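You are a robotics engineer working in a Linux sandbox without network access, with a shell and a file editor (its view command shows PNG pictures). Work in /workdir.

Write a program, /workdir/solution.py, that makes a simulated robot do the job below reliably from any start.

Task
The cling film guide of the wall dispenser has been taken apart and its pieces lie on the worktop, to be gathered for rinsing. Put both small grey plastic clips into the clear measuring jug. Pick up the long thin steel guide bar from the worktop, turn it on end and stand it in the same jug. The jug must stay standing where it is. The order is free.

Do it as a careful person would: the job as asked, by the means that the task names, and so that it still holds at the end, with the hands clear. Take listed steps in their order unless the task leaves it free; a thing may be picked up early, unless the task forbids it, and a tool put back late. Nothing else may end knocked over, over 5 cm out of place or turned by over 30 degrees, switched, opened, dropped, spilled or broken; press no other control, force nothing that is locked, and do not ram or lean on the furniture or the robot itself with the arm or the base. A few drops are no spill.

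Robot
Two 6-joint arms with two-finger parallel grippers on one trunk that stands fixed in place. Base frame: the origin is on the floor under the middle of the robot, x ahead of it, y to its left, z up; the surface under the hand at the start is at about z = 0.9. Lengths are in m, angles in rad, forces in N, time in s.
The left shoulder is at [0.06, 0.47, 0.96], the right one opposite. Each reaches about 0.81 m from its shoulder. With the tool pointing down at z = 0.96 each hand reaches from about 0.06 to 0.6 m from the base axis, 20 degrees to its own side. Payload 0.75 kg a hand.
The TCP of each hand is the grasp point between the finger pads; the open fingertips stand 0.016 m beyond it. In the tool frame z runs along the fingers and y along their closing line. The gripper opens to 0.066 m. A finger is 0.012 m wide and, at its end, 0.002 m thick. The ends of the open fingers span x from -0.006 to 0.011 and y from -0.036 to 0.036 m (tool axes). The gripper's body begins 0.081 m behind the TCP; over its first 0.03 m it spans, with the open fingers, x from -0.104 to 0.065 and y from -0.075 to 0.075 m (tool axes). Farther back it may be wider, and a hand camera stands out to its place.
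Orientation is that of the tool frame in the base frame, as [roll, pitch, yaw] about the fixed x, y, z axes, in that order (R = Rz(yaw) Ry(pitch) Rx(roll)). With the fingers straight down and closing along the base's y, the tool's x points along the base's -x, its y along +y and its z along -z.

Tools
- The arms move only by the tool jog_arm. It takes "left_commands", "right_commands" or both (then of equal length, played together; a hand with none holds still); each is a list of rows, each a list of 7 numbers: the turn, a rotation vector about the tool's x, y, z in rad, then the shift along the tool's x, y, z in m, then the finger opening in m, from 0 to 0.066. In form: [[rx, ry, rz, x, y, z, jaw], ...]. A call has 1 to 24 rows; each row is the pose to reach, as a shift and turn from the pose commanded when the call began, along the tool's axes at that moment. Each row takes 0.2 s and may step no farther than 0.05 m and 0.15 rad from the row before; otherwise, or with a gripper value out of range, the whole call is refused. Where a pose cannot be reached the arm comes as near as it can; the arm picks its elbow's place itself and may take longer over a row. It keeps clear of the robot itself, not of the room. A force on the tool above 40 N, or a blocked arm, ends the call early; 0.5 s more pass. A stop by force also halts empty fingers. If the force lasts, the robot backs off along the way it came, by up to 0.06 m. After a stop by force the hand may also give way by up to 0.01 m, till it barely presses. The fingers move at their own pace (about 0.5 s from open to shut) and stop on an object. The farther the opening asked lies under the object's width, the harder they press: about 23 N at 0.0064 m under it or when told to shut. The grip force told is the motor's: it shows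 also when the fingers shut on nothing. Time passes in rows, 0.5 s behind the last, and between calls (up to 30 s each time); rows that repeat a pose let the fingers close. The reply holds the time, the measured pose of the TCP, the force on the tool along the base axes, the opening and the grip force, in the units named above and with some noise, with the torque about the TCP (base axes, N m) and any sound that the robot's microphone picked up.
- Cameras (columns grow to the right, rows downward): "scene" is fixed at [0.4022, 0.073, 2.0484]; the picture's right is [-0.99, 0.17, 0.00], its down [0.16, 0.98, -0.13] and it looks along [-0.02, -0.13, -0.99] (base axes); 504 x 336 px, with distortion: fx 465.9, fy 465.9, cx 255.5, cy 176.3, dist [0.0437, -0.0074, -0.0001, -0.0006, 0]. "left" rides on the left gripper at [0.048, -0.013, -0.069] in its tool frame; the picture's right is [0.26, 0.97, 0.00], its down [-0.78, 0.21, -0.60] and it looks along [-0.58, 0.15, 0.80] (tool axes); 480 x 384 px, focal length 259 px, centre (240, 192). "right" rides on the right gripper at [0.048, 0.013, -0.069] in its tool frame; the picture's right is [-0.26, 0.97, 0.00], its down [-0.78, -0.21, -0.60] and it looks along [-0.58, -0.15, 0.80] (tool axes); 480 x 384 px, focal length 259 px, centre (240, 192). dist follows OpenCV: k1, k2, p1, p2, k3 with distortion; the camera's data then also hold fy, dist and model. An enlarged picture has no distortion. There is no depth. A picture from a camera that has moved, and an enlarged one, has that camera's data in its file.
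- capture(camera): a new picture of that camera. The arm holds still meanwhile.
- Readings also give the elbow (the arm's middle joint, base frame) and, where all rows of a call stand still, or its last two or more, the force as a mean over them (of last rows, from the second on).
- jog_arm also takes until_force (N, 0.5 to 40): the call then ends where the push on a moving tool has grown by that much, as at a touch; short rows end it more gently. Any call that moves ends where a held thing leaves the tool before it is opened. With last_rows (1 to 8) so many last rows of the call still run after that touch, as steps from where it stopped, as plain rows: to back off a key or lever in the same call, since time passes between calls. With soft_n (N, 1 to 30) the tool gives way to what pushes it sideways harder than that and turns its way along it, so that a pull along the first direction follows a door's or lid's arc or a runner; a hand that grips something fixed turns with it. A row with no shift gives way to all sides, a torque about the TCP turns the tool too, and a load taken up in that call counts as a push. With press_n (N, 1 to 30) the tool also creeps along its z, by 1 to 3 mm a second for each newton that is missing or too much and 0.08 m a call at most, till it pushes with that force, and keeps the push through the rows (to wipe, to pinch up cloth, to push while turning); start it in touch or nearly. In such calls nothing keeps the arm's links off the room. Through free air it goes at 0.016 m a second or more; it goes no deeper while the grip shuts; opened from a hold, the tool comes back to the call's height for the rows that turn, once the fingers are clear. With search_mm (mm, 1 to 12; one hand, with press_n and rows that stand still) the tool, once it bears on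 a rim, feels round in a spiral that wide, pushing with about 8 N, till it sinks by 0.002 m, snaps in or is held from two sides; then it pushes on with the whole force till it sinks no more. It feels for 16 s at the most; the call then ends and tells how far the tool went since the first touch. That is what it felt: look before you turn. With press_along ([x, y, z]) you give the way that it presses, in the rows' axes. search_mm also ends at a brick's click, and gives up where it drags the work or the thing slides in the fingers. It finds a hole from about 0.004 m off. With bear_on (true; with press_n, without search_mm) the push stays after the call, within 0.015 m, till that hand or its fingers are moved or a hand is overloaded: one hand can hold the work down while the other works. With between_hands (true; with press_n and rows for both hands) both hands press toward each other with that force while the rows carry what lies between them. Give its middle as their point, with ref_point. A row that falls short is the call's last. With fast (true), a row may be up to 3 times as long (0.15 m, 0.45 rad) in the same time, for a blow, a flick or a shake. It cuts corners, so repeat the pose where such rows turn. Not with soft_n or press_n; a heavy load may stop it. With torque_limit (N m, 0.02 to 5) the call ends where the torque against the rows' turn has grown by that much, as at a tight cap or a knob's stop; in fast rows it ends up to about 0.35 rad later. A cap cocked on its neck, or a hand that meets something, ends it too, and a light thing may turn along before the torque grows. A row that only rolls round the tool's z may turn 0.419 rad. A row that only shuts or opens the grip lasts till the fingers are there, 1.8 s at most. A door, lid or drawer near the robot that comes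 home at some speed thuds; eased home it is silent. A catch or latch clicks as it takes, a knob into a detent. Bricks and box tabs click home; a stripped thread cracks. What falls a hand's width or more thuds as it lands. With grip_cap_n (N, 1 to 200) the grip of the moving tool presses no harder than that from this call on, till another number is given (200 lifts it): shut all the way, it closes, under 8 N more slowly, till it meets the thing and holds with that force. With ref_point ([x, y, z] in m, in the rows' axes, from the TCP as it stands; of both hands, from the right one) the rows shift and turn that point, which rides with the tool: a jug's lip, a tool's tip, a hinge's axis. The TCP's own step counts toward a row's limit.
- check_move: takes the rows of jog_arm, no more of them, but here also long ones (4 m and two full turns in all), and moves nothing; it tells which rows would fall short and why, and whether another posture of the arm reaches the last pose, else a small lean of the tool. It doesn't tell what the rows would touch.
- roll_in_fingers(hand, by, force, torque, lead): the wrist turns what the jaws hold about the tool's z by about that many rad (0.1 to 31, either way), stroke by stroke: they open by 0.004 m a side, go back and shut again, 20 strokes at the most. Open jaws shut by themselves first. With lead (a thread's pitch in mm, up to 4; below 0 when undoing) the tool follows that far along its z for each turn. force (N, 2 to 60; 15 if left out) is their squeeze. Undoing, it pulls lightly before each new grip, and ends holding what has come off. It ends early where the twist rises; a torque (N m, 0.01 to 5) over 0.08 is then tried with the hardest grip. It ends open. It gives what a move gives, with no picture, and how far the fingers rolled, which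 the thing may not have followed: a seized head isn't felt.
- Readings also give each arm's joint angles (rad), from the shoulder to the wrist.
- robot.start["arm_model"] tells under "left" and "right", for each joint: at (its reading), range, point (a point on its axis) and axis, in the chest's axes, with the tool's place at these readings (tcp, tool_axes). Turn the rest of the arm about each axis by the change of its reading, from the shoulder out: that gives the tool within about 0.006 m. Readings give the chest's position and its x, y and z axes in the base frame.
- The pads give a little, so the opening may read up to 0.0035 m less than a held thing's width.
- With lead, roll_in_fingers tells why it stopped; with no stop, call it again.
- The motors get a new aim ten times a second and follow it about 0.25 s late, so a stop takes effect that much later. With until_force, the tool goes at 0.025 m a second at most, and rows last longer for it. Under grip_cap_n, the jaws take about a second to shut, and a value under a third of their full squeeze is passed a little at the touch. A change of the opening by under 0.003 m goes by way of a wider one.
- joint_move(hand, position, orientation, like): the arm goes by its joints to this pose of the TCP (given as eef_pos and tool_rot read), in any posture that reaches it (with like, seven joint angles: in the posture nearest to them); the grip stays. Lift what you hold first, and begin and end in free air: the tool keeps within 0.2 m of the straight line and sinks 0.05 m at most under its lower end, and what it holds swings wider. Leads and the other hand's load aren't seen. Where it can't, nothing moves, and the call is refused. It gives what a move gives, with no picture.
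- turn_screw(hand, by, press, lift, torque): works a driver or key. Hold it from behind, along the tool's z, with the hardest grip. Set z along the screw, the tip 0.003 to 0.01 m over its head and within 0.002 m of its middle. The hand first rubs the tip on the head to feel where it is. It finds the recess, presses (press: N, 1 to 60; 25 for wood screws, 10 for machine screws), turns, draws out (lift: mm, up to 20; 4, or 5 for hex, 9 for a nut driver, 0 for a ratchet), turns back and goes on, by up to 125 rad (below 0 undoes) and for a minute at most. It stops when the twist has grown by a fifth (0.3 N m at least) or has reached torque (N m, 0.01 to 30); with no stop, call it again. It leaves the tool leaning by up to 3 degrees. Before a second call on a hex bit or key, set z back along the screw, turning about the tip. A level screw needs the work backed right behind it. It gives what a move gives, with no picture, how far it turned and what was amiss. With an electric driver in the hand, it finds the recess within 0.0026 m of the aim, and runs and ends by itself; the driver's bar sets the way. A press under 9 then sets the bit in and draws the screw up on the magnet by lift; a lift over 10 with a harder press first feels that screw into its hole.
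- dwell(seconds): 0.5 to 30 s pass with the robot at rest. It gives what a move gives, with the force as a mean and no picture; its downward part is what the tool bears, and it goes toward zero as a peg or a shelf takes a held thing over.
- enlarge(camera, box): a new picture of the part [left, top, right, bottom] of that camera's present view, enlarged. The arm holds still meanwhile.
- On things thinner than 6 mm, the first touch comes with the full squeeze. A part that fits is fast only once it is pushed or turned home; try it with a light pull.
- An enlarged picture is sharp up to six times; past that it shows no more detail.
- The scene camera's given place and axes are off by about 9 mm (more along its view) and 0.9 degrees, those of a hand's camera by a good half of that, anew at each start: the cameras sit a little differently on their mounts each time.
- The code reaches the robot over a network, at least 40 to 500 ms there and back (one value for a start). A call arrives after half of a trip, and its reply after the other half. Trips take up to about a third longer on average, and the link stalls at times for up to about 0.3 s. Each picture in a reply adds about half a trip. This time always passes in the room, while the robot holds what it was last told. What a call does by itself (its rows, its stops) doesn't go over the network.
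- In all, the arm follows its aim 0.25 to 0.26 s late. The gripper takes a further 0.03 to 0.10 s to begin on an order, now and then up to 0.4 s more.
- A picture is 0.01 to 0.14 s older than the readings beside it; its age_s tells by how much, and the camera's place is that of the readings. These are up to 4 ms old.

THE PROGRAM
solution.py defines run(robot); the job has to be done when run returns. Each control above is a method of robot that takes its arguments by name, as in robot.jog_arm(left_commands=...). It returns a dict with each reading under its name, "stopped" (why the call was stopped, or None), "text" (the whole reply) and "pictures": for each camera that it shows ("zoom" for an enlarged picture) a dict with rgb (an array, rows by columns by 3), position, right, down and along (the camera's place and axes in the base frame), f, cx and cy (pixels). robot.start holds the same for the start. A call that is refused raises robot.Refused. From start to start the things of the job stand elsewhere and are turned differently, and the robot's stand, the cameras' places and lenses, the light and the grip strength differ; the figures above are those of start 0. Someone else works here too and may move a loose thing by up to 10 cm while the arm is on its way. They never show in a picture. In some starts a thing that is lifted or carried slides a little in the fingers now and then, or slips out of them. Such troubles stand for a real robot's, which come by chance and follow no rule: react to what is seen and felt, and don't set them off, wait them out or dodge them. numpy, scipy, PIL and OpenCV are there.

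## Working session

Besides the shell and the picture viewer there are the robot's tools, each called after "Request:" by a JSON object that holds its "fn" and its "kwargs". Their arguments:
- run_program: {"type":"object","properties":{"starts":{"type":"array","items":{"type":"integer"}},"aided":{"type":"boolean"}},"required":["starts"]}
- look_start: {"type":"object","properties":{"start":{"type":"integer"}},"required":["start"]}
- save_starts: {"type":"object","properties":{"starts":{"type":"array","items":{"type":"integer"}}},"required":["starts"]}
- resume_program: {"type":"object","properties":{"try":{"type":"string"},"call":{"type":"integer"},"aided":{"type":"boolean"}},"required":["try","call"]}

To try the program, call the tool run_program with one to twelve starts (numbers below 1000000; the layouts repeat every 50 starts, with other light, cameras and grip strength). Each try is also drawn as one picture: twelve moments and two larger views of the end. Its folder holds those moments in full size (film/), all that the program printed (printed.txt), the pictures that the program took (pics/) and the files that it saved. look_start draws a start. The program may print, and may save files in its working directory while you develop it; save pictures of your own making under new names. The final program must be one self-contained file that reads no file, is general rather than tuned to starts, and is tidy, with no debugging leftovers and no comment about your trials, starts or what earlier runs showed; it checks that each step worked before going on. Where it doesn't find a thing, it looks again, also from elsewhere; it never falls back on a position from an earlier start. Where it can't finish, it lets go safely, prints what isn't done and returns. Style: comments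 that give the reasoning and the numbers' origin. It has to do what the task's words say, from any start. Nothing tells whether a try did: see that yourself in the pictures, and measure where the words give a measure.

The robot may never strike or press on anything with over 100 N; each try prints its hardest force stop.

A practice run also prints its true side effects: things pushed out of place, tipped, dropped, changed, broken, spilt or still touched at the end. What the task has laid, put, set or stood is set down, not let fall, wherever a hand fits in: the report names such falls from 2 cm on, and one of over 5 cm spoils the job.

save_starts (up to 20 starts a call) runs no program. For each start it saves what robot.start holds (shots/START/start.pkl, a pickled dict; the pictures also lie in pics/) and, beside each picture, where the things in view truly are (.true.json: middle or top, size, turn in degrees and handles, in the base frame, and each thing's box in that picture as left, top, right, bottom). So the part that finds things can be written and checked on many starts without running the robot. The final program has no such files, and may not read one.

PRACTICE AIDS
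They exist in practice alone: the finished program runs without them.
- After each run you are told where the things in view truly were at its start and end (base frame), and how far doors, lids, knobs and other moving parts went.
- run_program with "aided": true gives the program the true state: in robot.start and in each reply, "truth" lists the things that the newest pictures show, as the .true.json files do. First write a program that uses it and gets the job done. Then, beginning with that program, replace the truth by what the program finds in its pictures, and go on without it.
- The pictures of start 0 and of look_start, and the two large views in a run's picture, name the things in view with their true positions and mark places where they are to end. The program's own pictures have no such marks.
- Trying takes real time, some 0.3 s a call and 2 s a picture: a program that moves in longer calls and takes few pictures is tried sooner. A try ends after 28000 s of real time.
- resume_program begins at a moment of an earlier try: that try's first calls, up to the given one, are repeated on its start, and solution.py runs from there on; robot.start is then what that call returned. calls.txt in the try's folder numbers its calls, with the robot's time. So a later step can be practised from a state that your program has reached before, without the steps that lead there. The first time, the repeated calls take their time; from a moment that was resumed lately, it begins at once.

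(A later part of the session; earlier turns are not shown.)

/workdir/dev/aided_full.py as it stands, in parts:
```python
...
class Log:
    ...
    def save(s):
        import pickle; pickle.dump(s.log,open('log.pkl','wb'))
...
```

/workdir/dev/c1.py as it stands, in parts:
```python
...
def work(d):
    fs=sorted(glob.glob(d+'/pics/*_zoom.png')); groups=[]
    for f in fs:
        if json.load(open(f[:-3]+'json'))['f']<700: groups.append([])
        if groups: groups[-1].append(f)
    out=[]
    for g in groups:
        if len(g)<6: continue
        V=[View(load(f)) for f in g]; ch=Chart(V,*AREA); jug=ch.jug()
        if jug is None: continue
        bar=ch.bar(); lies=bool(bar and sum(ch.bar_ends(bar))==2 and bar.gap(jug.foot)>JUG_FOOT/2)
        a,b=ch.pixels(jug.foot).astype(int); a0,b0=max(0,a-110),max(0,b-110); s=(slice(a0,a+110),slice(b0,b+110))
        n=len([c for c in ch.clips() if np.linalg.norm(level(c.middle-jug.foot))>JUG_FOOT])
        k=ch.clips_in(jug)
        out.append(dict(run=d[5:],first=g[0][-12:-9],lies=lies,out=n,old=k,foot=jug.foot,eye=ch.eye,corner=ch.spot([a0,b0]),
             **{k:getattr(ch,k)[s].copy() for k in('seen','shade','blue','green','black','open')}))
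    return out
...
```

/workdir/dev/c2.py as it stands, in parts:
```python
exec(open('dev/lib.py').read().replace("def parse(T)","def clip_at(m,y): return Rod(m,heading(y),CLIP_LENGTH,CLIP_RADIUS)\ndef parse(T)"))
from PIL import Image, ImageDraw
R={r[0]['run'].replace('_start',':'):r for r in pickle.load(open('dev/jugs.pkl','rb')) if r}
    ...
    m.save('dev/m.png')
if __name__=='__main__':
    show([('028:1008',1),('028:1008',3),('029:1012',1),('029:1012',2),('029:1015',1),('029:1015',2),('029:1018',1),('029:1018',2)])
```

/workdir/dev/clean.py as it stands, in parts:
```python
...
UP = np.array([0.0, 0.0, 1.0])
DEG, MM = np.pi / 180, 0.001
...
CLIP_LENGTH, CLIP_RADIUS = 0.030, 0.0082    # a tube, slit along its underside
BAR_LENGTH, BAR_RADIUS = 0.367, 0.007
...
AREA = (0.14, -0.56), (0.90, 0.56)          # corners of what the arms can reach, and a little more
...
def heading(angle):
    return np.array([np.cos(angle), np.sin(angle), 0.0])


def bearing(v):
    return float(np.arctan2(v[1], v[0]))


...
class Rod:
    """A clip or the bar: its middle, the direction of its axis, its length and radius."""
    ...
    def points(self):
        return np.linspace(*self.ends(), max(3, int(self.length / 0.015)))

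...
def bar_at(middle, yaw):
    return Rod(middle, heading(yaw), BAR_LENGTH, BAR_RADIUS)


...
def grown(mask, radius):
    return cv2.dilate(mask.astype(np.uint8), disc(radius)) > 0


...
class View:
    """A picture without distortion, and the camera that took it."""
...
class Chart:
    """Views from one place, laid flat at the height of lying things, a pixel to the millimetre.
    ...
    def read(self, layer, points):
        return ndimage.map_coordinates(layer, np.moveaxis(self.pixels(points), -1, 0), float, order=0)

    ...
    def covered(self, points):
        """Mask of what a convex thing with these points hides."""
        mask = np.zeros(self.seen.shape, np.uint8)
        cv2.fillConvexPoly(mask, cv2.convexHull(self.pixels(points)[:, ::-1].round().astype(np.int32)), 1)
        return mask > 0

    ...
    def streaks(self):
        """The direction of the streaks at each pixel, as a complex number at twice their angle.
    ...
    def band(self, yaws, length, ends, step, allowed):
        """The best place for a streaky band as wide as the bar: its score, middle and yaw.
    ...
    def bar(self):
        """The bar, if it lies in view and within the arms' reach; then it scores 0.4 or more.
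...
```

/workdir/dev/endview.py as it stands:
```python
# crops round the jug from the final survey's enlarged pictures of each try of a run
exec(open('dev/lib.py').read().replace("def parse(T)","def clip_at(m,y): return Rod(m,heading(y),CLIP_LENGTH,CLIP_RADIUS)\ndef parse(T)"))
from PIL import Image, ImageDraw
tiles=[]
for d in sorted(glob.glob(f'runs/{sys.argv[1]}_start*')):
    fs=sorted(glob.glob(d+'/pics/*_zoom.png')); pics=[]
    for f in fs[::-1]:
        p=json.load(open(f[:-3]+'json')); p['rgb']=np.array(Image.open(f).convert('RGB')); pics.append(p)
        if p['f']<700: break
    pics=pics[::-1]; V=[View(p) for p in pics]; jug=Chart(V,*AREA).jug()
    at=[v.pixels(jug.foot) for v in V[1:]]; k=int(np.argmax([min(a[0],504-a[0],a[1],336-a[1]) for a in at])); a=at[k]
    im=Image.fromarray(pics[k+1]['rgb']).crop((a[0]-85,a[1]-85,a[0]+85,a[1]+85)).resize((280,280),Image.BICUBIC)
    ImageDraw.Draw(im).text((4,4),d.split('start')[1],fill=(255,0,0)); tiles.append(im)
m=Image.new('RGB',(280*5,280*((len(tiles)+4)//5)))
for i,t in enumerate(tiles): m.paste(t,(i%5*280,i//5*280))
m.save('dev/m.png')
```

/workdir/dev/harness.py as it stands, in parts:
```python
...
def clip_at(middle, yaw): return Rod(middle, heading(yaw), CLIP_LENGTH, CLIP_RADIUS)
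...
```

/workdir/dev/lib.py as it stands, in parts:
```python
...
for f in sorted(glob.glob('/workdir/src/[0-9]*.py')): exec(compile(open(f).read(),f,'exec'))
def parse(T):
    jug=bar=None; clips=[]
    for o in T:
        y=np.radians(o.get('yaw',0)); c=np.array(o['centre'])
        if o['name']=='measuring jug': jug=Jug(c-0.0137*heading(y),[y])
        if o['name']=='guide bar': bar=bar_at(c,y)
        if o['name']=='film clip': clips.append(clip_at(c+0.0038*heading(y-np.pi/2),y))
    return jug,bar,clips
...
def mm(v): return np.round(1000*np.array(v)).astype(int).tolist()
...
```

View /workdir/dev/m0.png

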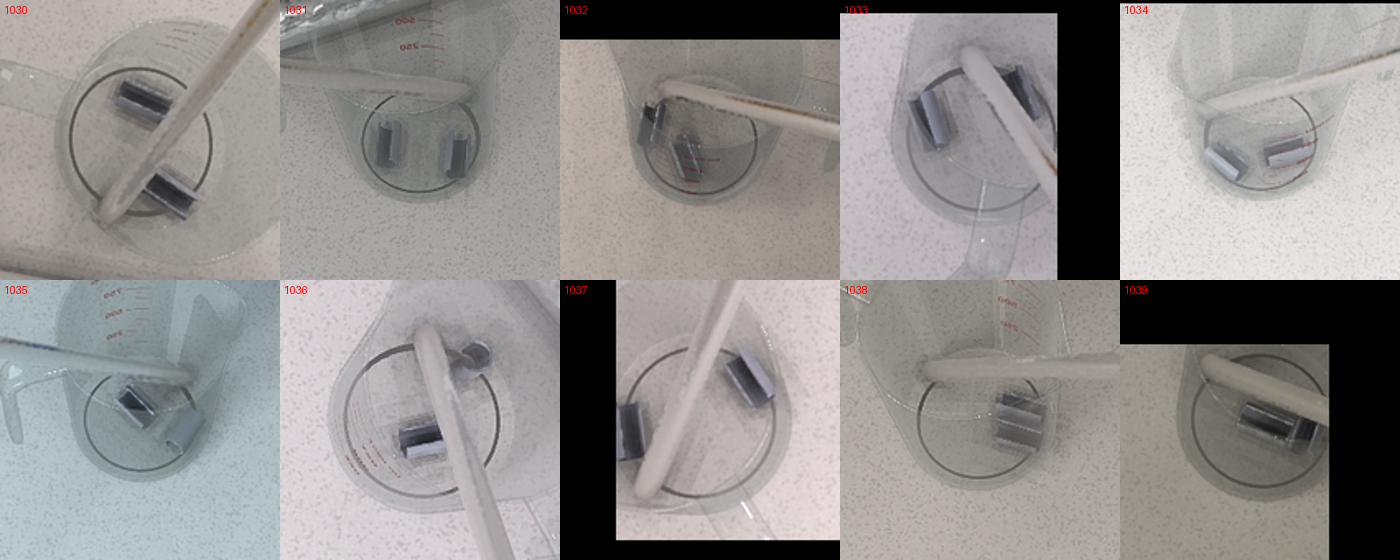

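View /workdir/dev/m1.png

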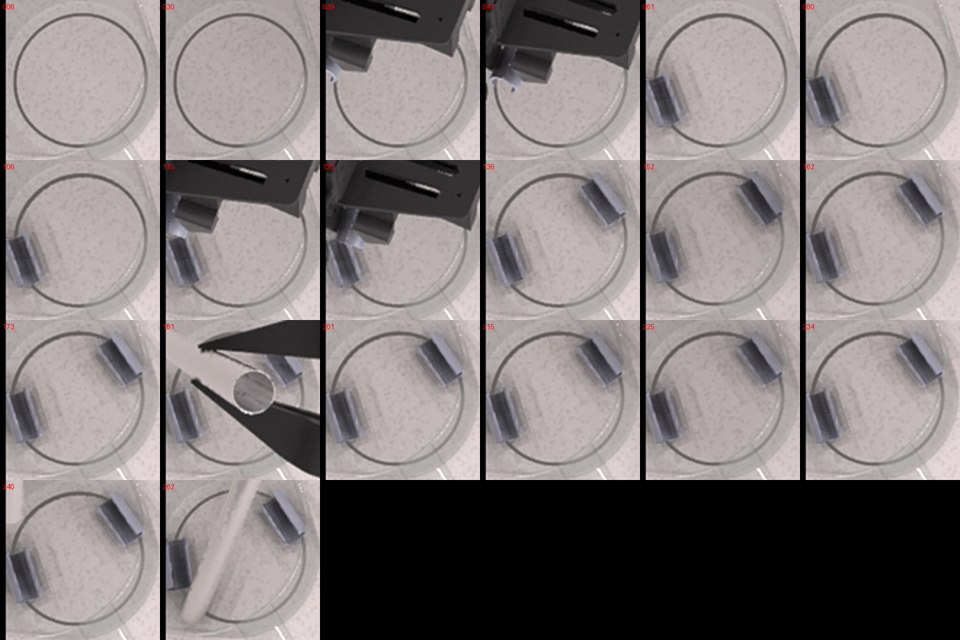

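Request:
{"fn": "run_program", "kwargs": {"starts": [1040,1041,1042,1043,1044,1045,1046,1047,1048,1049]}}

```text
start 1040: the program ran to its end; ended at 226 s after 154 calls; force stops 0; side effects: none; picture: runs/032_start1040/film.png
truly, at the start (base frame, m): film clip middle [0.396, 0.093, 0.907], turned -9.0 degrees; measuring jug middle [0.559, 0.01, 0.972], turned 41.0 degrees; film clip middle [0.263, -0.056, 0.907], turned 102.0 degrees; guide bar middle [0.36, 0.06, 0.907], turned -90.0 degrees; lid middle [0.59, 0.55, 0.959], turned -84.0 degrees; food box middle [0.59, 0.55, 0.93], turned -84.0 degrees; bread roll middle [0.59, 0.37, 0.923]; tomato middle [0.63, -0.46, 0.931], turned -90.0 degrees; side plate middle [0.62, -0.47, 0.91], turned -70.0 degrees; cherry tomato middle [0.61, -0.268, 0.922], turned -90.0 degrees; cherry tomato middle [0.594, -0.241, 0.922], turned -10.0 degrees; cereal bowl middle [0.61, -0.25, 0.934], turned -90.0 degrees; top left kitchen unit drawer middle [0.521, 0.545, 0.777], slid to 0.0 (shut 0.0, open 0.575)
truly, at the end (base frame, m): measuring jug middle [0.557, 0.011, 0.972], turned 42.0 degrees; film clip middle [0.534, -0.03, 0.912], turned -66.0 degrees; guide bar middle [0.492, 0.016, 1.058], turned -20.0 degrees; lid middle [0.59, 0.55, 0.959], turned -84.0 degrees; food box middle [0.59, 0.55, 0.93], turned -84.0 degrees; bread roll middle [0.59, 0.37, 0.923]; tomato middle [0.63, -0.46, 0.931], turned -90.0 degrees; side plate middle [0.62, -0.47, 0.91], turned -70.0 degrees; cherry tomato middle [0.61, -0.268, 0.922], turned -90.0 degrees; cherry tomato middle [0.594, -0.241, 0.922], turned -10.0 degrees; cereal bowl middle [0.61, -0.25, 0.934], turned -90.0 degrees; top left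 kitchen unit drawer middle [0.521, 0.545, 0.777], slid to 0.0 (shut 0.0, open 0.575)
truly, parts that move: top left kitchen unit drawer slides from 0 (shut) to 575 (open) mm: 0 at the start, 0 to 0 on the way, 0 at the end; film clip's sprung half turns from -6 (shut) to 28 (open) degrees: -6 at the start, -6 to -6 on the way, -6 at the end; film clip's sprung half turns from -6 (shut) to 28 (open) degrees: -6 at the start, -6 to -6 on the way, -6 at the end; top right kitchen unit drawer slides from 0 (shut) to 575 (open) mm: 0 at the start, 0 to 0 on the way, 0 at the end; second right kitchen unit drawer slides from 0 (shut) to 575 (open) mm: 0 at the start, 0 to 0 on the way, 0 at the end; film clip's sprung half turns from -6 (shut) to 28 (open) degrees: -6.1 at the start, -6.1 to -6.1 on the way, -6.1 at the end; film clip's sprung half turns from -6 (shut) to 28 (open) degrees: -6.1 at the start, -6.1 to -6.1 on the way, -6.1 at the end; film clip's sprung half turns from -6 (shut) to 28 (open) degrees: -6.1 at the start, -6.1 to -6.1 on the way, -6.1 at the end
done: both clips and the bar are in the jug

start 1041: the program ran to its end; ended at 234 s after 177 calls; force stops 0; side effects: none; picture: runs/032_start1041/film.png
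truly, at the start (base frame, m): film clip middle [0.291, 0.113, 0.907], turned 140.0 degrees; measuring jug middle [0.517, 0.007, 0.972], turned -151.0 degrees; film clip middle [0.241, -0.132, 0.907], turned 151.0 degrees; guide bar middle [0.36, 0.06, 0.907], turned -90.0 degrees; lid middle [0.59, 0.55, 0.959], turned -84.0 degrees; food box middle [0.59, 0.55, 0.93], turned -84.0 degrees; bread roll middle [0.59, 0.37, 0.923]; tomato middle [0.63, -0.46, 0.931], turned -90.0 degrees; side plate middle [0.62, -0.47, 0.91], turned -70.0 degrees; film clip's sprung half middle [0.246, -0.124, 0.908], turned to -6.0 degrees (shut -6.0, open 28.0); film clip's sprung half middle [0.297, 0.12, 0.908], turned to -6.0 degrees (shut -6.0, open 28.0); cereal bowl middle [0.61, -0.25, 0.934], turned -90.0 degrees
truly, at the end (base frame, m): film clip middle [0.542, 0.04, 0.91], turned -173.0 degrees; measuring jug middle [0.517, 0.007, 0.972], turned -150.0 degrees; film clip middle [0.509, 0.028, 0.91], turned 149.0 degrees; guide bar middle [0.475, 0.031, 1.059], turned -24.0 degrees; lid middle [0.59, 0.55, 0.959], turned -84.0 degrees; food box middle [0.59, 0.55, 0.93], turned -84.0 degrees; bread roll middle [0.59, 0.37, 0.923]; tomato middle [0.63, -0.46, 0.931], turned -90.0 degrees; side plate middle [0.62, -0.47, 0.91], turned -70.0 degrees; cereal bowl middle [0.61, -0.25, 0.934], turned -90.0 degrees
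truly, parts that move: film clip's sprung half turns from -6 (shut) to 28 (open) degrees: -6 at the start, -6 to -6 on the way, -6 at the end; film clip's sprung half turns from -6 (shut) to 28 (open) degrees: -6 at the start, -6 to -6 on the way, -6 at the end; film clip's sprung half turns from -6 (shut) to 28 (open) degrees: -6.1 at the start, -6.1 to -6.1 on the way, -6.1 at the end; film clip's sprung half turns from -6 (shut) to 28 (open) degrees: -6.1 at the start, -6.1 to -6.1 on the way, -6.1 at the end; film clip's sprung half turns from -6 (shut) to 28 (open) degrees: -6.1 at the start, -6.1 to -6.1 on the way, -6.1 at the end; film clip's sprung half turns from -6 (shut) to 28 (open) degrees: -6.1 at the start, -6.1 to -6.1 on the way, -6.1 at the end; film clip's sprung half turns from -6 (shut) to 28 (open) degrees: -6.1 at the start, -6.1 to -6.1 on the way, -6.1 at the end; dispenser lid turns from 0 (shut) to 102 (open) degrees: 101.7 at the start, 101.7 to 101.7 on the way, 101.7 at the end
setback: the hand and the scene camera disagree about a clip's place
done: both clips and the bar are in the jug

start 1042: the program ran to its end; ended at 196 s after 153 calls; force stops 0; side effects: none; picture: runs/032_start1042/film.png
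truly, at the start (base frame, m): film clip middle [0.31, 0.179, 0.907], turned 99.0 degrees; measuring jug middle [0.601, 0.035, 0.972], turned 134.0 degrees; film clip middle [0.349, -0.001, 0.907], turned -88.0 degrees; guide bar middle [0.416, -0.029, 0.907], turned 88.0 degrees; film clip's sprung half middle [0.319, 0.18, 0.908], turned to -6.0 degrees (shut -6.0, open 28.0); lid middle [0.64, 0.45, 0.959], turned -84.0 degrees; food box middle [0.64, 0.45, 0.93], turned -84.0 degrees; cherry tomato middle [0.644, -0.341, 0.922], turned -10.0 degrees; cherry tomato middle [0.66, -0.368, 0.922], turned -90.0 degrees; cereal bowl middle [0.66, -0.35, 0.934], turned -90.0 degrees
truly, at the end (base frame, m): film clip middle [0.636, 0.037, 0.915], turned -26.0 degrees; measuring jug middle [0.601, 0.035, 0.972], turned 134.0 degrees; film clip middle [0.622, -0.002, 0.915], turned 142.0 degrees; guide bar middle [0.562, 0.052, 1.059], turned 149.0 degrees; lid middle [0.64, 0.45, 0.959], turned -84.0 degrees; cherry tomato middle [0.644, -0.341, 0.922], turned -10.0 degrees; cherry tomato middle [0.66, -0.368, 0.922], turned -90.0 degrees; cereal bowl middle [0.66, -0.35, 0.934], turned -90.0 degrees
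truly, parts that move: film clip's sprung half turns from -6 (shut) to 28 (open) degrees: -6 at the start, -6 to -6 on the way, -6 at the end; film clip's sprung half turns from -6 (shut) to 28 (open) degrees: -6 at the start, -6 to -6 on the way, -6 at the end; film clip's sprung half turns from -6 (shut) to 28 (open) degrees: -6 at the start, -6 to -6 on the way, -6 at the end; top left kitchen unit drawer slides from 0 (shut) to 575 (open) mm: 0 at the start, 0 to 0 on the way, 0 at the end; film clip's sprung half turns from -6 (shut) to 28 (open) degrees: -6.1 at the start, -6.1 to -6.1 on the way, -6.1 at the end; film clip's sprung half turns from -6 (shut) to 28 (open) degrees: -6.1 at the start, -6.1 to -6.1 on the way, -6.1 at the end; film clip's sprung half turns from -6 (shut) to 28 (open) degrees: -6.1 at the start, -6.1 to -6.1 on the way, -6.1 at the end; film clip's sprung half turns from -6 (shut) to 28 (open) degrees: -6.1 at the start, -6.1 to -6.1 on the way, -6.1 at the end
done: both clips and the bar are in the jug

start 1043: the program ran to its end; ended at 495 s after 284 calls; force stops 0; side effects: none; picture: runs/032_start1043/film.png
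truly, at the start (base frame, m): film clip middle [0.268, 0.157, 0.907], turned -51.0 degrees; measuring jug middle [0.49, -0.018, 0.972], turned -174.0 degrees; film clip middle [0.323, -0.024, 0.907], turned -156.0 degrees; guide bar middle [0.37, 0.009, 0.907], turned 89.0 degrees; lid middle [0.59, 0.45, 0.959], turned -84.0 degrees; food box middle [0.59, 0.45, 0.93], turned -84.0 degrees; cherry tomato middle [0.594, -0.341, 0.922], turned -10.0 degrees; cherry tomato middle [0.61, -0.368, 0.922], turned -90.0 degrees; cereal bowl middle [0.61, -0.35, 0.934], turned -90.0 degrees; film clip's sprung half middle [0.261, 0.151, 0.908], turned to -6.0 degrees (shut -6.0, open 28.0); tomato middle [0.63, -0.56, 0.931], turned -90.0 degrees; side plate middle [0.62, -0.57, 0.91], turned -70.0 degrees; bread roll middle [0.59, 0.27, 0.923]; cherry tomato middle [0.626, -0.341, 0.922], turned -50.0 degrees; top left kitchen unit drawer middle [0.521, 0.445, 0.777], slid to 0.0 (shut 0.0, open 0.575)
truly, at the end (base frame, m): film clip middle [0.489, -0.017, 0.912], turned -112.0 degrees; measuring jug middle [0.49, -0.018, 0.972], turned -174.0 degrees; guide bar middle [0.37, 0.009, 0.907], turned 89.0 degrees; lid middle [0.59, 0.45, 0.959], turned -84.0 degrees; food box middle [0.59, 0.45, 0.93], turned -84.0 degrees; cherry tomato middle [0.594, -0.341, 0.922], turned -10.0 degrees; cherry tomato middle [0.61, -0.368, 0.922], turned -90.0 degrees; cereal bowl middle [0.61, -0.35, 0.934], turned -90.0 degrees; tomato middle [0.63, -0.56, 0.931], turned -90.0 degrees; side plate middle [0.62, -0.57, 0.91], turned -70.0 degrees; bread roll middle [0.59, 0.27, 0.923]; cherry tomato middle [0.626, -0.341, 0.922], turned -50.0 degrees; top left kitchen unit drawer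 middle [0.521, 0.445, 0.777], slid to 0.0 (shut 0.0, open 0.575)
truly, parts that move: film clip's sprung half turns from -6 (shut) to 28 (open) degrees: -6 at the start, -6 to -6 on the way, -6 at the end; top left kitchen unit drawer slides from 0 (shut) to 575 (open) mm: 0 at the start, 0 to 0 on the way, 0 at the end; film clip's sprung half turns from -6 (shut) to 28 (open) degrees: -6 at the start, -6 to -6 on the way, -6 at the end; top right kitchen unit drawer slides from 0 (shut) to 575 (open) mm: 0 at the start, 0 to 0 on the way, 0 at the end; film clip's sprung half turns from -6 (shut) to 28 (open) degrees: -6 at the start, -6 to -6 on the way, -6 at the end; second right kitchen unit drawer slides from 0 (shut) to 575 (open) mm: 0 at the start, 0 to 0 on the way, 0 at the end; film clip's sprung half turns from -6 (shut) to 28 (open) degrees: -6 at the start, -6 to -6 on the way, -6 at the end; film clip's sprung half turns from -6 (shut) to 28 (open) degrees: -6 at the start, -6 to -6 on the way, -6 at the end
setback: the right hand does not find the thing where it lay
setback: the right hand does not find the thing where it lay
setback: the left hand closed on nothing
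setback: the right hand does not find the thing where it lay
setback: the left hand closed on nothing
setback: the right hand does not find the thing where it lay
setback: the left hand closed on nothing
not done: the bar is not seen standing in the jug

start 1044: the program ran to its end; ended at 247 s after 194 calls; force stops 0; side effects: none; picture: runs/032_start1044/film.png
truly, at the start (base frame, m): film clip middle [0.354, 0.126, 0.907], turned 138.0 degrees; measuring jug middle [0.597, -0.148, 0.972], turned -155.0 degrees; film clip middle [0.291, -0.081, 0.907], turned -68.0 degrees; guide bar middle [0.431, -0.091, 0.907], turned 102.0 degrees; lid middle [0.64, 0.4, 0.959], turned -84.0 degrees; food box middle [0.64, 0.4, 0.93], turned -84.0 degrees; cherry tomato middle [0.644, -0.391, 0.922], turned -10.0 degrees; film clip's sprung half middle [0.361, 0.133, 0.908], turned to -6.0 degrees (shut -6.0, open 28.0); cereal bowl middle [0.66, -0.4, 0.934], turned -90.0 degrees; cherry tomato middle [0.66, -0.418, 0.922], turned -90.0 degrees
truly, at the end (base frame, m): film clip middle [0.611, -0.168, 0.911], turned -144.0 degrees; measuring jug middle [0.597, -0.148, 0.972], turned -155.0 degrees; guide bar middle [0.555, -0.156, 1.059], turned 11.0 degrees; lid middle [0.64, 0.4, 0.959], turned -84.0 degrees; food box middle [0.64, 0.4, 0.93], turned -84.0 degrees; cherry tomato middle [0.644, -0.391, 0.922], turned -10.0 degrees; cereal bowl middle [0.66, -0.4, 0.934], turned -90.0 degrees; cherry tomato middle [0.66, -0.418, 0.922], turned -90.0 degrees
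truly, parts that move: film clip's sprung half turns from -6 (shut) to 28 (open) degrees: -6 at the start, -6.1 to -6 on the way, -6 at the end; film clip's sprung half turns from -6 (shut) to 28 (open) degrees: -6 at the start, -6 to -6 on the way, -6 at the end; film clip's sprung half turns from -6 (shut) to 28 (open) degrees: -6 at the start, -6 to -6 on the way, -6 at the end; top right kitchen unit drawer slides from 0 (shut) to 575 (open) mm: 0 at the start, 0 to 0 on the way, 0 at the end; second right kitchen unit drawer slides from 0 (shut) to 575 (open) mm: 0 at the start, 0 to 0 on the way, 0 at the end; film clip's sprung half turns from -6 (shut) to 28 (open) degrees: -6.1 at the start, -6.1 to -6.1 on the way, -6.1 at the end; film clip's sprung half turns from -6 (shut) to 28 (open) degrees: -6.1 at the start, -6.1 to -6.1 on the way, -6.1 at the end; film clip's sprung half turns from -6 (shut) to 28 (open) degrees: -6.1 at the start, -6.1 to -6.1 on the way, -6.1 at the end
done: both clips and the bar are in the jug

start 1045: the program ran to its end; ended at 258 s after 168 calls; force stops 0; side effects: none; picture: runs/032_start1045/film.png
truly, at the start (base frame, m): film clip middle [0.296, -0.082, 0.907], turned -29.0 degrees; measuring jug middle [0.515, -0.016, 0.972], turned 17.0 degrees; film clip middle [0.268, -0.195, 0.907], turned -91.0 degrees; guide bar middle [0.36, -0.04, 0.907], turned -90.0 degrees; lid middle [0.59, 0.45, 0.959], turned -84.0 degrees; food box middle [0.59, 0.45, 0.93], turned -84.0 degrees; film clip's sprung half middle [0.259, -0.195, 0.908], turned to -6.0 degrees (shut -6.0, open 28.0); cherry tomato middle [0.594, -0.341, 0.922], turned -10.0 degrees; cherry tomato middle [0.61, -0.368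, 0.922], turned -90.0 degrees; cereal bowl middle [0.61, -0.35, 0.934], turned -90.0 degrees; tomato middle [0.63, -0.56, 0.931], turned -90.0 degrees; side plate middle [0.62, -0.57, 0.91], turned -70.0 degrees; bread roll middle [0.59, 0.27, 0.923]; cherry tomato middle [0.626, -0.341, 0.922], turned -50.0 degrees
truly, at the end (base frame, m): film clip middle [0.532, -0.016, 0.911], turned -151.0 degrees; measuring jug middle [0.515, -0.016, 0.972], turned 17.0 degrees; film clip middle [0.479, -0.027, 0.912], turned -34.0 degrees; guide bar middle [0.439, -0.04, 1.054], turned -154.0 degrees; lid middle [0.59, 0.45, 0.959], turned -84.0 degrees; food box middle [0.59, 0.45, 0.93], turned -84.0 degrees; cherry tomato middle [0.594, -0.341, 0.922], turned -10.0 degrees; cherry tomato middle [0.61, -0.368, 0.922], turned -90.0 degrees; cereal bowl middle [0.61, -0.35, 0.934], turned -90.0 degrees; tomato middle [0.63, -0.56, 0.931], turned -90.0 degrees; side plate middle [0.62, -0.57, 0.91], turned -70.0 degrees; bread roll middle [0.59, 0.27, 0.923]; cherry tomato middle [0.626, -0.341, 0.922], turned -50.0 degrees
truly, parts that move: film clip's sprung half turns from -6 (shut) to 28 (open) degrees: -6 at the start, -6 to -6 on the way, -6 at the end; film clip's sprung half turns from -6 (shut) to 28 (open) degrees: -6 at the start, -6.1 to -6 on the way, -6.1 at the end; film clip's sprung half turns from -6 (shut) to 28 (open) degrees: -6 at the start, -6 to -6 on the way, -6 at the end; film clip's sprung half turns from -6 (shut) to 28 (open) degrees: -6.1 at the start, -6.1 to -6.1 on the way, -6.1 at the end; film clip's sprung half turns from -6 (shut) to 28 (open) degrees: -6.1 at the start, -6.1 to -6.1 on the way, -6.1 at the end; film clip's sprung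 half turns from -6 (shut) to 28 (open) degrees: -6.1 at the start, -6.1 to -6.1 on the way, -6.1 at the end; film clip's sprung half turns from -6 (shut) to 28 (open) degrees: -6.1 at the start, -6.1 to -6.1 on the way, -6.1 at the end; film clip's sprung half turns from -6 (shut) to 28 (open) degrees: -6.1 at the start, -6.1 to -6.1 on the way, -6.1 at the end
setback: the right hand does not find the thing where it lay
done: both clips and the bar are in the jug

start 1046: the program ran to its end; ended at 263 s after 173 calls; force stops 0; side effects: none; picture: runs/032_start1046/film.png
truly, at the start (base frame, m): film clip middle [0.287, -0.04, 0.907], turned -43.0 degrees; measuring jug middle [0.609, -0.201, 0.972], turned -143.0 degrees; film clip middle [0.289, -0.246, 0.907], turned -93.0 degrees; guide bar middle [0.453, -0.114, 0.907], turned 85.0 degrees; film clip's sprung half middle [0.279, -0.246, 0.908], turned to -6.0 degrees (shut -6.0, open 28.0); lid middle [0.64, 0.4, 0.959], turned -84.0 degrees; food box middle [0.64, 0.4, 0.93], turned -84.0 degrees; cherry tomato middle [0.644, -0.391, 0.922], turned -10.0 degrees; cereal bowl middle [0.66, -0.4, 0.934], turned -90.0 degrees; cherry tomato middle [0.66, -0.418, 0.922], turned -90.0 degrees
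truly, at the end (base frame, m): film clip middle [0.63, -0.179, 0.915], turned -130.0 degrees; measuring jug middle [0.609, -0.201, 0.972], turned -143.0 degrees; guide bar middle [0.565, -0.195, 1.059], turned 1.0 degrees; lid middle [0.64, 0.4, 0.959], turned -84.0 degrees; food box middle [0.64, 0.4, 0.93], turned -84.0 degrees; cherry tomato middle [0.644, -0.391, 0.922], turned -10.0 degrees; cereal bowl middle [0.66, -0.4, 0.934], turned -90.0 degrees; cherry tomato middle [0.66, -0.418, 0.922], turned -90.0 degrees
truly, parts that move: film clip's sprung half turns from -6 (shut) to 28 (open) degrees: -6 at the start, -6.1 to -6 on the way, -6 at the end; film clip's sprung half turns from -6 (shut) to 28 (open) degrees: -6 at the start, -6 to -6 on the way, -6 at the end; film clip's sprung half turns from -6 (shut) to 28 (open) degrees: -6 at the start, -6 to -6 on the way, -6 at the end; top right kitchen unit drawer slides from 0 (shut) to 575 (open) mm: 0 at the start, 0 to 0 on the way, 0 at the end; second right kitchen unit drawer slides from 0 (shut) to 575 (open) mm: 0 at the start, 0 to 0 on the way, 0 at the end; film clip's sprung half turns from -6 (shut) to 28 (open) degrees: -6 at the start, -6 to -6 on the way, -6 at the end; film clip's sprung half turns from -6 (shut) to 28 (open) degrees: -6 at the start, -6 to -6 on the way, -6 at the end; film clip's sprung half turns from -6 (shut) to 28 (open) degrees: -6.1 at the start, -6.1 to -6.1 on the way, -6.1 at the end
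setback: the right hand does not find the thing where it lay
done: both clips and the bar are in the jug

start 1047: the program ran to its end; ended at 291 s after 199 calls; force stops 0; side effects: none; picture: runs/032_start1047/film.png
truly, at the start (base frame, m): film clip middle [0.461, 0.116, 0.907], turned -2.0 degrees; measuring jug middle [0.601, 0.089, 0.972], turned 169.0 degrees; film clip middle [0.311, -0.248, 0.907], turned 22.0 degrees; guide bar middle [0.397, -0.087, 0.907], turned -87.0 degrees; film clip's sprung half middle [0.314, -0.257, 0.908], turned to -6.0 degrees (shut -6.0, open 28.0); lid middle [0.64, 0.45, 0.959], turned -84.0 degrees; food box middle [0.64, 0.45, 0.93], turned -84.0 degrees; cherry tomato middle [0.644, -0.341, 0.922], turned -10.0 degrees; cereal bowl middle [0.66, -0.35, 0.934], turned -90.0 degrees; cherry tomato middle [0.66, -0.368, 0.922], turned -90.0 degrees
truly, at the end (base frame, m): film clip middle [0.639, 0.059, 0.911], turned -155.0 degrees; measuring jug middle [0.602, 0.089, 0.972], turned 169.0 degrees; film clip middle [0.591, 0.077, 0.915], turned 138.0 degrees; guide bar middle [0.56, 0.093, 1.058], turned -6.0 degrees; lid middle [0.64, 0.45, 0.959], turned -84.0 degrees; cherry tomato middle [0.644, -0.341, 0.922], turned -10.0 degrees; cereal bowl middle [0.66, -0.35, 0.934], turned -90.0 degrees; cherry tomato middle [0.66, -0.368, 0.922], turned -90.0 degrees
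truly, parts that move: film clip's sprung half turns from -6 (shut) to 28 (open) degrees: -6 at the start, -6 to -6 on the way, -6 at the end; film clip's sprung half turns from -6 (shut) to 28 (open) degrees: -6 at the start, -6 to -6 on the way, -6 at the end; film clip's sprung half turns from -6 (shut) to 28 (open) degrees: -6 at the start, -6 to -6 on the way, -6 at the end; top left kitchen unit drawer slides from 0 (shut) to 575 (open) mm: 0 at the start, 0 to 0 on the way, 0 at the end; film clip's sprung half turns from -6 (shut) to 28 (open) degrees: -6 at the start, -6 to -6 on the way, -6 at the end; top right kitchen unit drawer slides from 0 (shut) to 575 (open) mm: 0 at the start, 0 to 0 on the way, 0 at the end; second right kitchen unit drawer slides from 0 (shut) to 575 (open) mm: 0 at the start, 0 to 0 on the way, 0 at the end; film clip's sprung half turns from -6 (shut) to 28 (open) degrees: -6.1 at the start, -6.1 to -6.1 on the way, -6.1 at the end
setback: the left hand does not find the thing where it lay
done: both clips and the bar are in the jug

start 1048: the program ran to its end; ended at 249 s after 165 calls; force stops 0; side effects: none; picture: runs/032_start1048/film.png
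truly, at the start (base frame, m): film clip middle [0.461, 0.001, 0.907], turned -1.0 degrees; measuring jug middle [0.551, -0.092, 0.972], turned -178.0 degrees; film clip middle [0.366, -0.15, 0.907], turned 35.0 degrees; guide bar middle [0.411, -0.079, 0.907], turned -87.0 degrees; lid middle [0.64, 0.45, 0.959], turned -84.0 degrees; film clip's sprung half middle [0.372, -0.158, 0.908], turned to -6.0 degrees (shut -6.0, open 28.0); food box middle [0.64, 0.45, 0.93], turned -84.0 degrees; cherry tomato middle [0.644, -0.341, 0.922], turned -10.0 degrees; cherry tomato middle [0.66, -0.368, 0.922], turned -90.0 degrees; cereal bowl middle [0.66, -0.35, 0.934], turned -90.0 degrees
truly, at the end (base frame, m): measuring jug middle [0.552, -0.091, 0.972], turned -178.0 degrees; film clip middle [0.547, -0.076, 0.91], turned -88.0 degrees; guide bar middle [0.512, -0.107, 1.059], turned -167.0 degrees; lid middle [0.64, 0.45, 0.959], turned -84.0 degrees; food box middle [0.64, 0.45, 0.93], turned -84.0 degrees; cherry tomato middle [0.644, -0.341, 0.922], turned -10.0 degrees; cherry tomato middle [0.66, -0.368, 0.922], turned -90.0 degrees; cereal bowl middle [0.66, -0.35, 0.934], turned -90.0 degrees; tomato middle [0.68, -0.56, 0.931], turned -90.0 degrees
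truly, parts that move: film clip's sprung half turns from -6 (shut) to 28 (open) degrees: -6 at the start, -6 to -6 on the way, -6 at the end; film clip's sprung half turns from -6 (shut) to 28 (open) degrees: -6 at the start, -6 to -6 on the way, -6 at the end; film clip's sprung half turns from -6 (shut) to 28 (open) degrees: -6 at the start, -6 to -6 on the way, -6 at the end; film clip's sprung half turns from -6 (shut) to 28 (open) degrees: -6.1 at the start, -6.1 to -6.1 on the way, -6.1 at the end; film clip's sprung half turns from -6 (shut) to 28 (open) degrees: -6.1 at the start, -6.1 to -6.1 on the way, -6.1 at the end; film clip's sprung half turns from -6 (shut) to 28 (open) degrees: -6.1 at the start, -6.1 to -6.1 on the way, -6.1 at the end; film clip's sprung half turns from -6 (shut) to 28 (open) degrees: -6.1 at the start, -6.1 to -6.1 on the way, -6.1 at the end; film clip's sprung half turns from -6 (shut) to 28 (open) degrees: -6.1 at the start, -6.1 to -6.1 on the way, -6.1 at the end
done: both clips and the bar are in the jug

start 1049: the program ran to its end; ended at 171 s after 162 calls; force stops 0; side effects: none; picture: runs/032_start1049/film.png
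truly, at the start (base frame, m): film clip middle [0.339, 0.132, 0.907], turned -47.0 degrees; measuring jug middle [0.602, -0.07, 0.972], turned -55.0 degrees; film clip middle [0.334, -0.031, 0.907], turned 91.0 degrees; guide bar middle [0.42, -0.049, 0.907], turned -79.0 degrees; lid middle [0.64, 0.4, 0.959], turned -84.0 degrees; food box middle [0.64, 0.4, 0.93], turned -84.0 degrees; cherry tomato middle [0.644, -0.391, 0.922], turned -10.0 degrees; film clip's sprung half middle [0.332, 0.125, 0.908], turned to -6.0 degrees (shut -6.0, open 28.0); cereal bowl middle [0.66, -0.4, 0.934], turned -90.0 degrees; cherry tomato middle [0.66, -0.418, 0.922], turned -90.0 degrees
truly, at the end (base frame, m): film clip middle [0.586, -0.02, 0.912], turned -168.0 degrees; measuring jug middle [0.602, -0.07, 0.972], turned -55.0 degrees; film clip middle [0.619, -0.084, 0.908], turned 49.0 degrees; guide bar middle [0.562, -0.105, 1.059], turned -129.0 degrees; lid middle [0.64, 0.4, 0.959], turned -84.0 degrees; food box middle [0.64, 0.4, 0.93], turned -84.0 degrees; cherry tomato middle [0.644, -0.391, 0.922], turned -10.0 degrees; cereal bowl middle [0.66, -0.4, 0.934], turned -90.0 degrees; cherry tomato middle [0.66, -0.418, 0.922], turned -90.0 degrees
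truly, parts that move: film clip's sprung half turns from -6 (shut) to 28 (open) degrees: -6 at the start, -6 to -6 on the way, -6 at the end; film clip's sprung half turns from -6 (shut) to 28 (open) degrees: -6 at the start, -6 to -6 on the way, -6 at the end; film clip's sprung half turns from -6 (shut) to 28 (open) degrees: -6 at the start, -6.1 to -6 on the way, -6.1 at the end; top right kitchen unit drawer slides from 0 (shut) to 575 (open) mm: 0 at the start, 0 to 0 on the way, 0 at the end; film clip's sprung half turns from -6 (shut) to 28 (open) degrees: -6.1 at the start, -6.1 to -6.1 on the way, -6.1 at the end; film clip's sprung half turns from -6 (shut) to 28 (open) degrees: -6.1 at the start, -6.1 to -6.1 on the way, -6.1 at the end; film clip's sprung half turns from -6 (shut) to 28 (open) degrees: -6.1 at the start, -6.1 to -6.1 on the way, -6.1 at the end; dispenser lid turns from 0 (shut) to 102 (open) degrees: 101.7 at the start, 101.7 to 101.7 on the way, 101.7 at the end
done: both clips and the bar are in the jug
```

```bash
cd /workdir; cp dev/m0.png dev/m031.png; python dev/endview.py 032; cp dev/m.png dev/m0.png; ls runs/032_start1043/pics | grep -v zoom | grep png | tr '\n' ' '; python - <<'EOF'
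import glob
from PIL import Image, ImageDraw
fs=[f for f in sorted(glob.glob('/workdir/runs/032_start1043/pics/*.png')) if 'zoom' not in f and int(f.split('/')[-1][:3])>0]
fs=fs[-12:]
m=Image.new('RGB',(4*360,3*288))
for i,f in enumerate(fs):
    im=Image.open(f).convert('RGB').resize((360,288)); ImageDraw.Draw(im).text((4,4),f.split('/')[-1],fill=(255,0,0)); m.paste(im,(i%4*360,i//4*288))
m.save('/workdir/dev/m.png')
EOF
```

```text
000_left.png 000_right.png 000_scene.png 013_right.png 020_right.png 040_right.png 043_right.png 050_right.png 102_left.png 107_left.png 115_left.png 160_right.png 166_right.png 182_left.png 185_left.png 191_left.png 214_right.png 220_right.png 235_left.png 239_left.png 244_left.png 267_right.png 271_right.png 286_left.png 292_left.png 297_left.png 
```

View /workdir/dev/m.png

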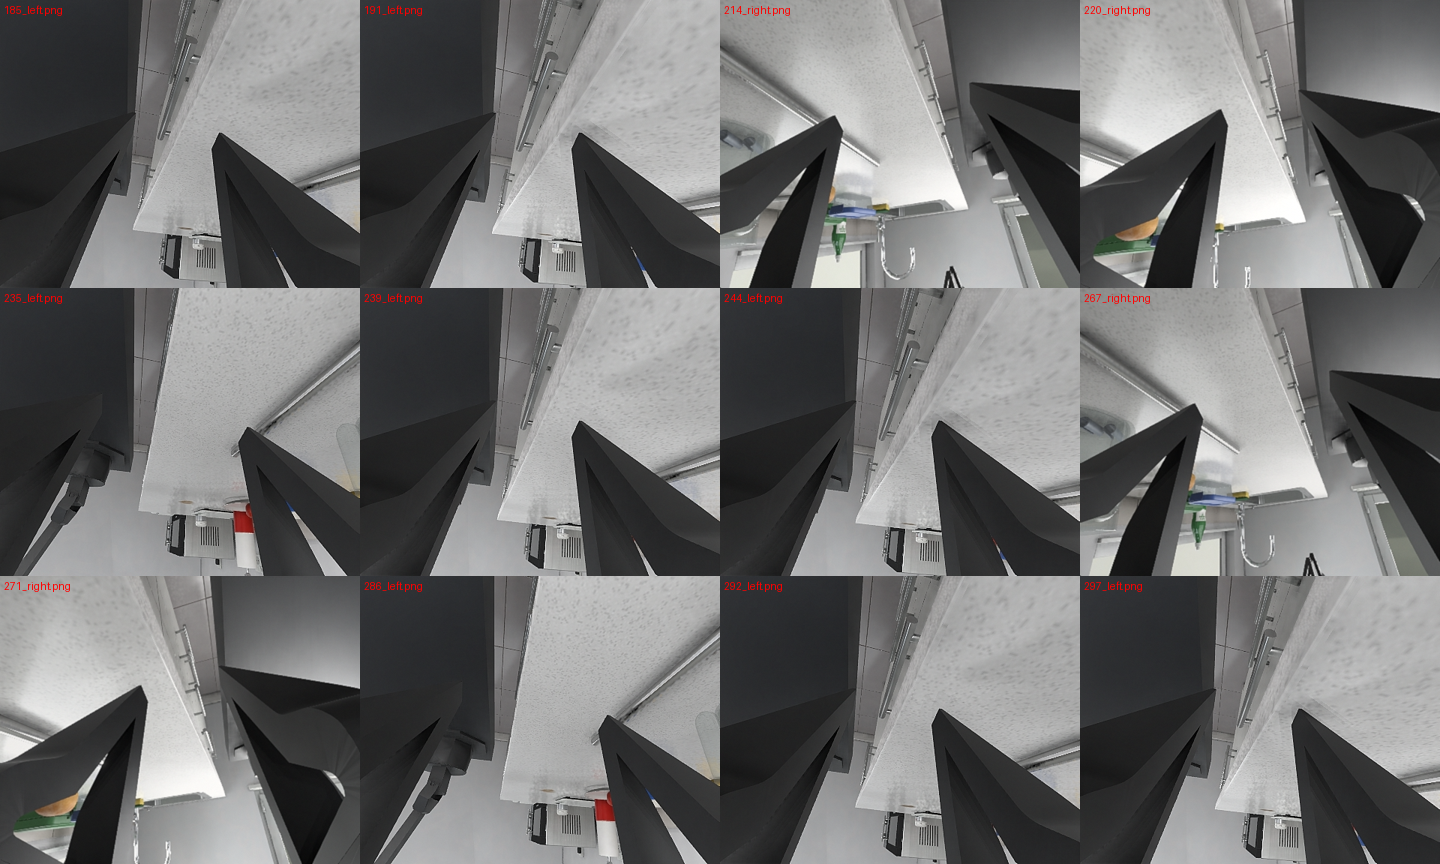

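View /workdir/dev/m0.png

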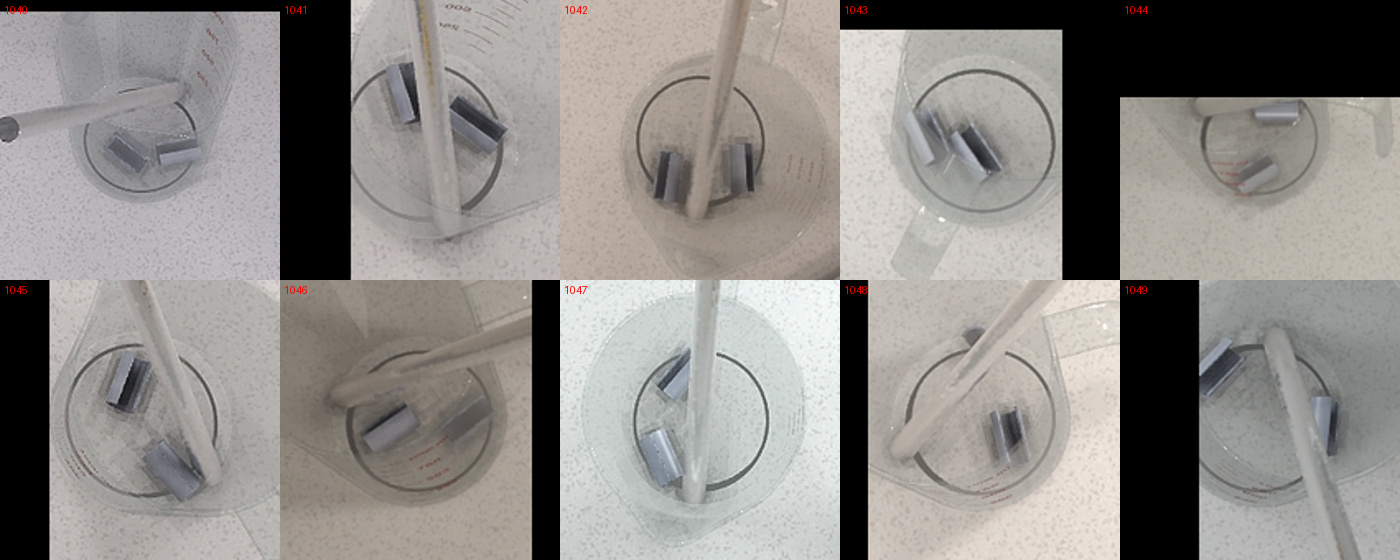

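```bash
cd /workdir; cat > dev/b1.py <<'EOF'
exec(open('dev/lib.py').read().replace("def parse(T)","def clip_at(m,y): return Rod(m,heading(y),CLIP_LENGTH,CLIP_RADIUS)\ndef parse(T)"))
from PIL import Image, ImageDraw
def load(f):
    p=json.load(open(f[:-3]+'json')); p['rgb']=np.array(Image.open(f).convert('RGB')); return p
def surveys(d):
    fs=sorted(glob.glob(d+'/pics/*_zoom.png')); groups=[]
    for f in fs:
        if json.load(open(f[:-3]+'json'))['f']<700: groups.append([])
        if groups: groups[-1].append(f)
    return [g for g in groups if len(g)>=6]
def ends(ch,bar):
    along = (ch.streaks() * np.exp(-2j * bearing(bar.axis))).real
    patch = np.array([bar.axis * a + np.cross(UP, bar.axis) * b for a, b in product(np.arange(-10, 11) * MM, np.arange(-8, 9) * MM)])
    out=[]
    for way in (-bar.axis, bar.axis):
        inside, past = (bar.middle + way * (BAR_LENGTH / 2 + o) + patch for o in (-0.016, 0.016))
        out.append((round(ch.read(ch.open, np.vstack([inside, past])).mean(),2),round(ch.read(along, inside).mean(),2),round(ch.read(along, past).mean(),2)))
    return [tuple(map(float,o)) for o in out]
def cands(ch,n=3):
    allowed=np.zeros(ch.seen.shape,bool); allowed[:int((0.75 - ch.corner[0]) / MM)] = True; out=[]
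    for _ in range(n):
        s,m,y=ch.band(np.arange(0, 180, 1.5) * DEG, BAR_LENGTH, 2.0, 2, allowed); b=bar_at(m,y); out.append((s,b))
        allowed &= ~grown(ch.covered(b.points()), 20)
    return out
if __name__=='__main__':
    G=surveys('runs/032_start1043')
    for k in (0,3,4):
        ch=Chart([View(load(f)) for f in G[k]],*AREA)
        for s,b in cands(ch): print(k,round(s,2),mm(b.middle)[:2],round(bearing(b.axis)/DEG),ends(ch,b))
    g=(200+ch.shade*200).clip(0,255); st=(ch.streaks()*np.exp(-2j*np.pi/2)).real
    im=np.vstack([g[:420][::-1,::-1],(128+127*st[:420])[::-1,::-1]]).astype('u1'); Image.fromarray(im).save('dev/m.png')
EOF
python dev/b1.py
```

```text
0 0.52 [234, -268] 93 [(0.7, 0.33, 0.02), (0.56, 0.79, 0.11)]
0 0.49 [228, 408] 87 [(1.0, 0.18, 0.07), (0.0, 0.0, 0.0)]
0 0.48 [234, -26] 87 [(1.0, 0.55, -0.26), (1.0, 0.22, 0.24)]
3 0.52 [234, -268] 93 [(0.7, 0.32, 0.02), (0.57, 0.79, 0.12)]
3 0.49 [228, 408] 87 [(1.0, 0.18, 0.07), (0.0, 0.0, 0.0)]
3 0.48 [234, -22] 87 [(1.0, 0.61, -0.23), (1.0, 0.22, 0.21)]
4 0.52 [234, -268] 93 [(0.7, 0.32, 0.02), (0.57, 0.79, 0.12)]
4 0.49 [228, 408] 87 [(1.0, 0.18, 0.07), (0.0, 0.0, 0.0)]
4 0.48 [234, -28] 87 [(1.0, 0.49, -0.26), (1.0, 0.21, 0.21)]
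```

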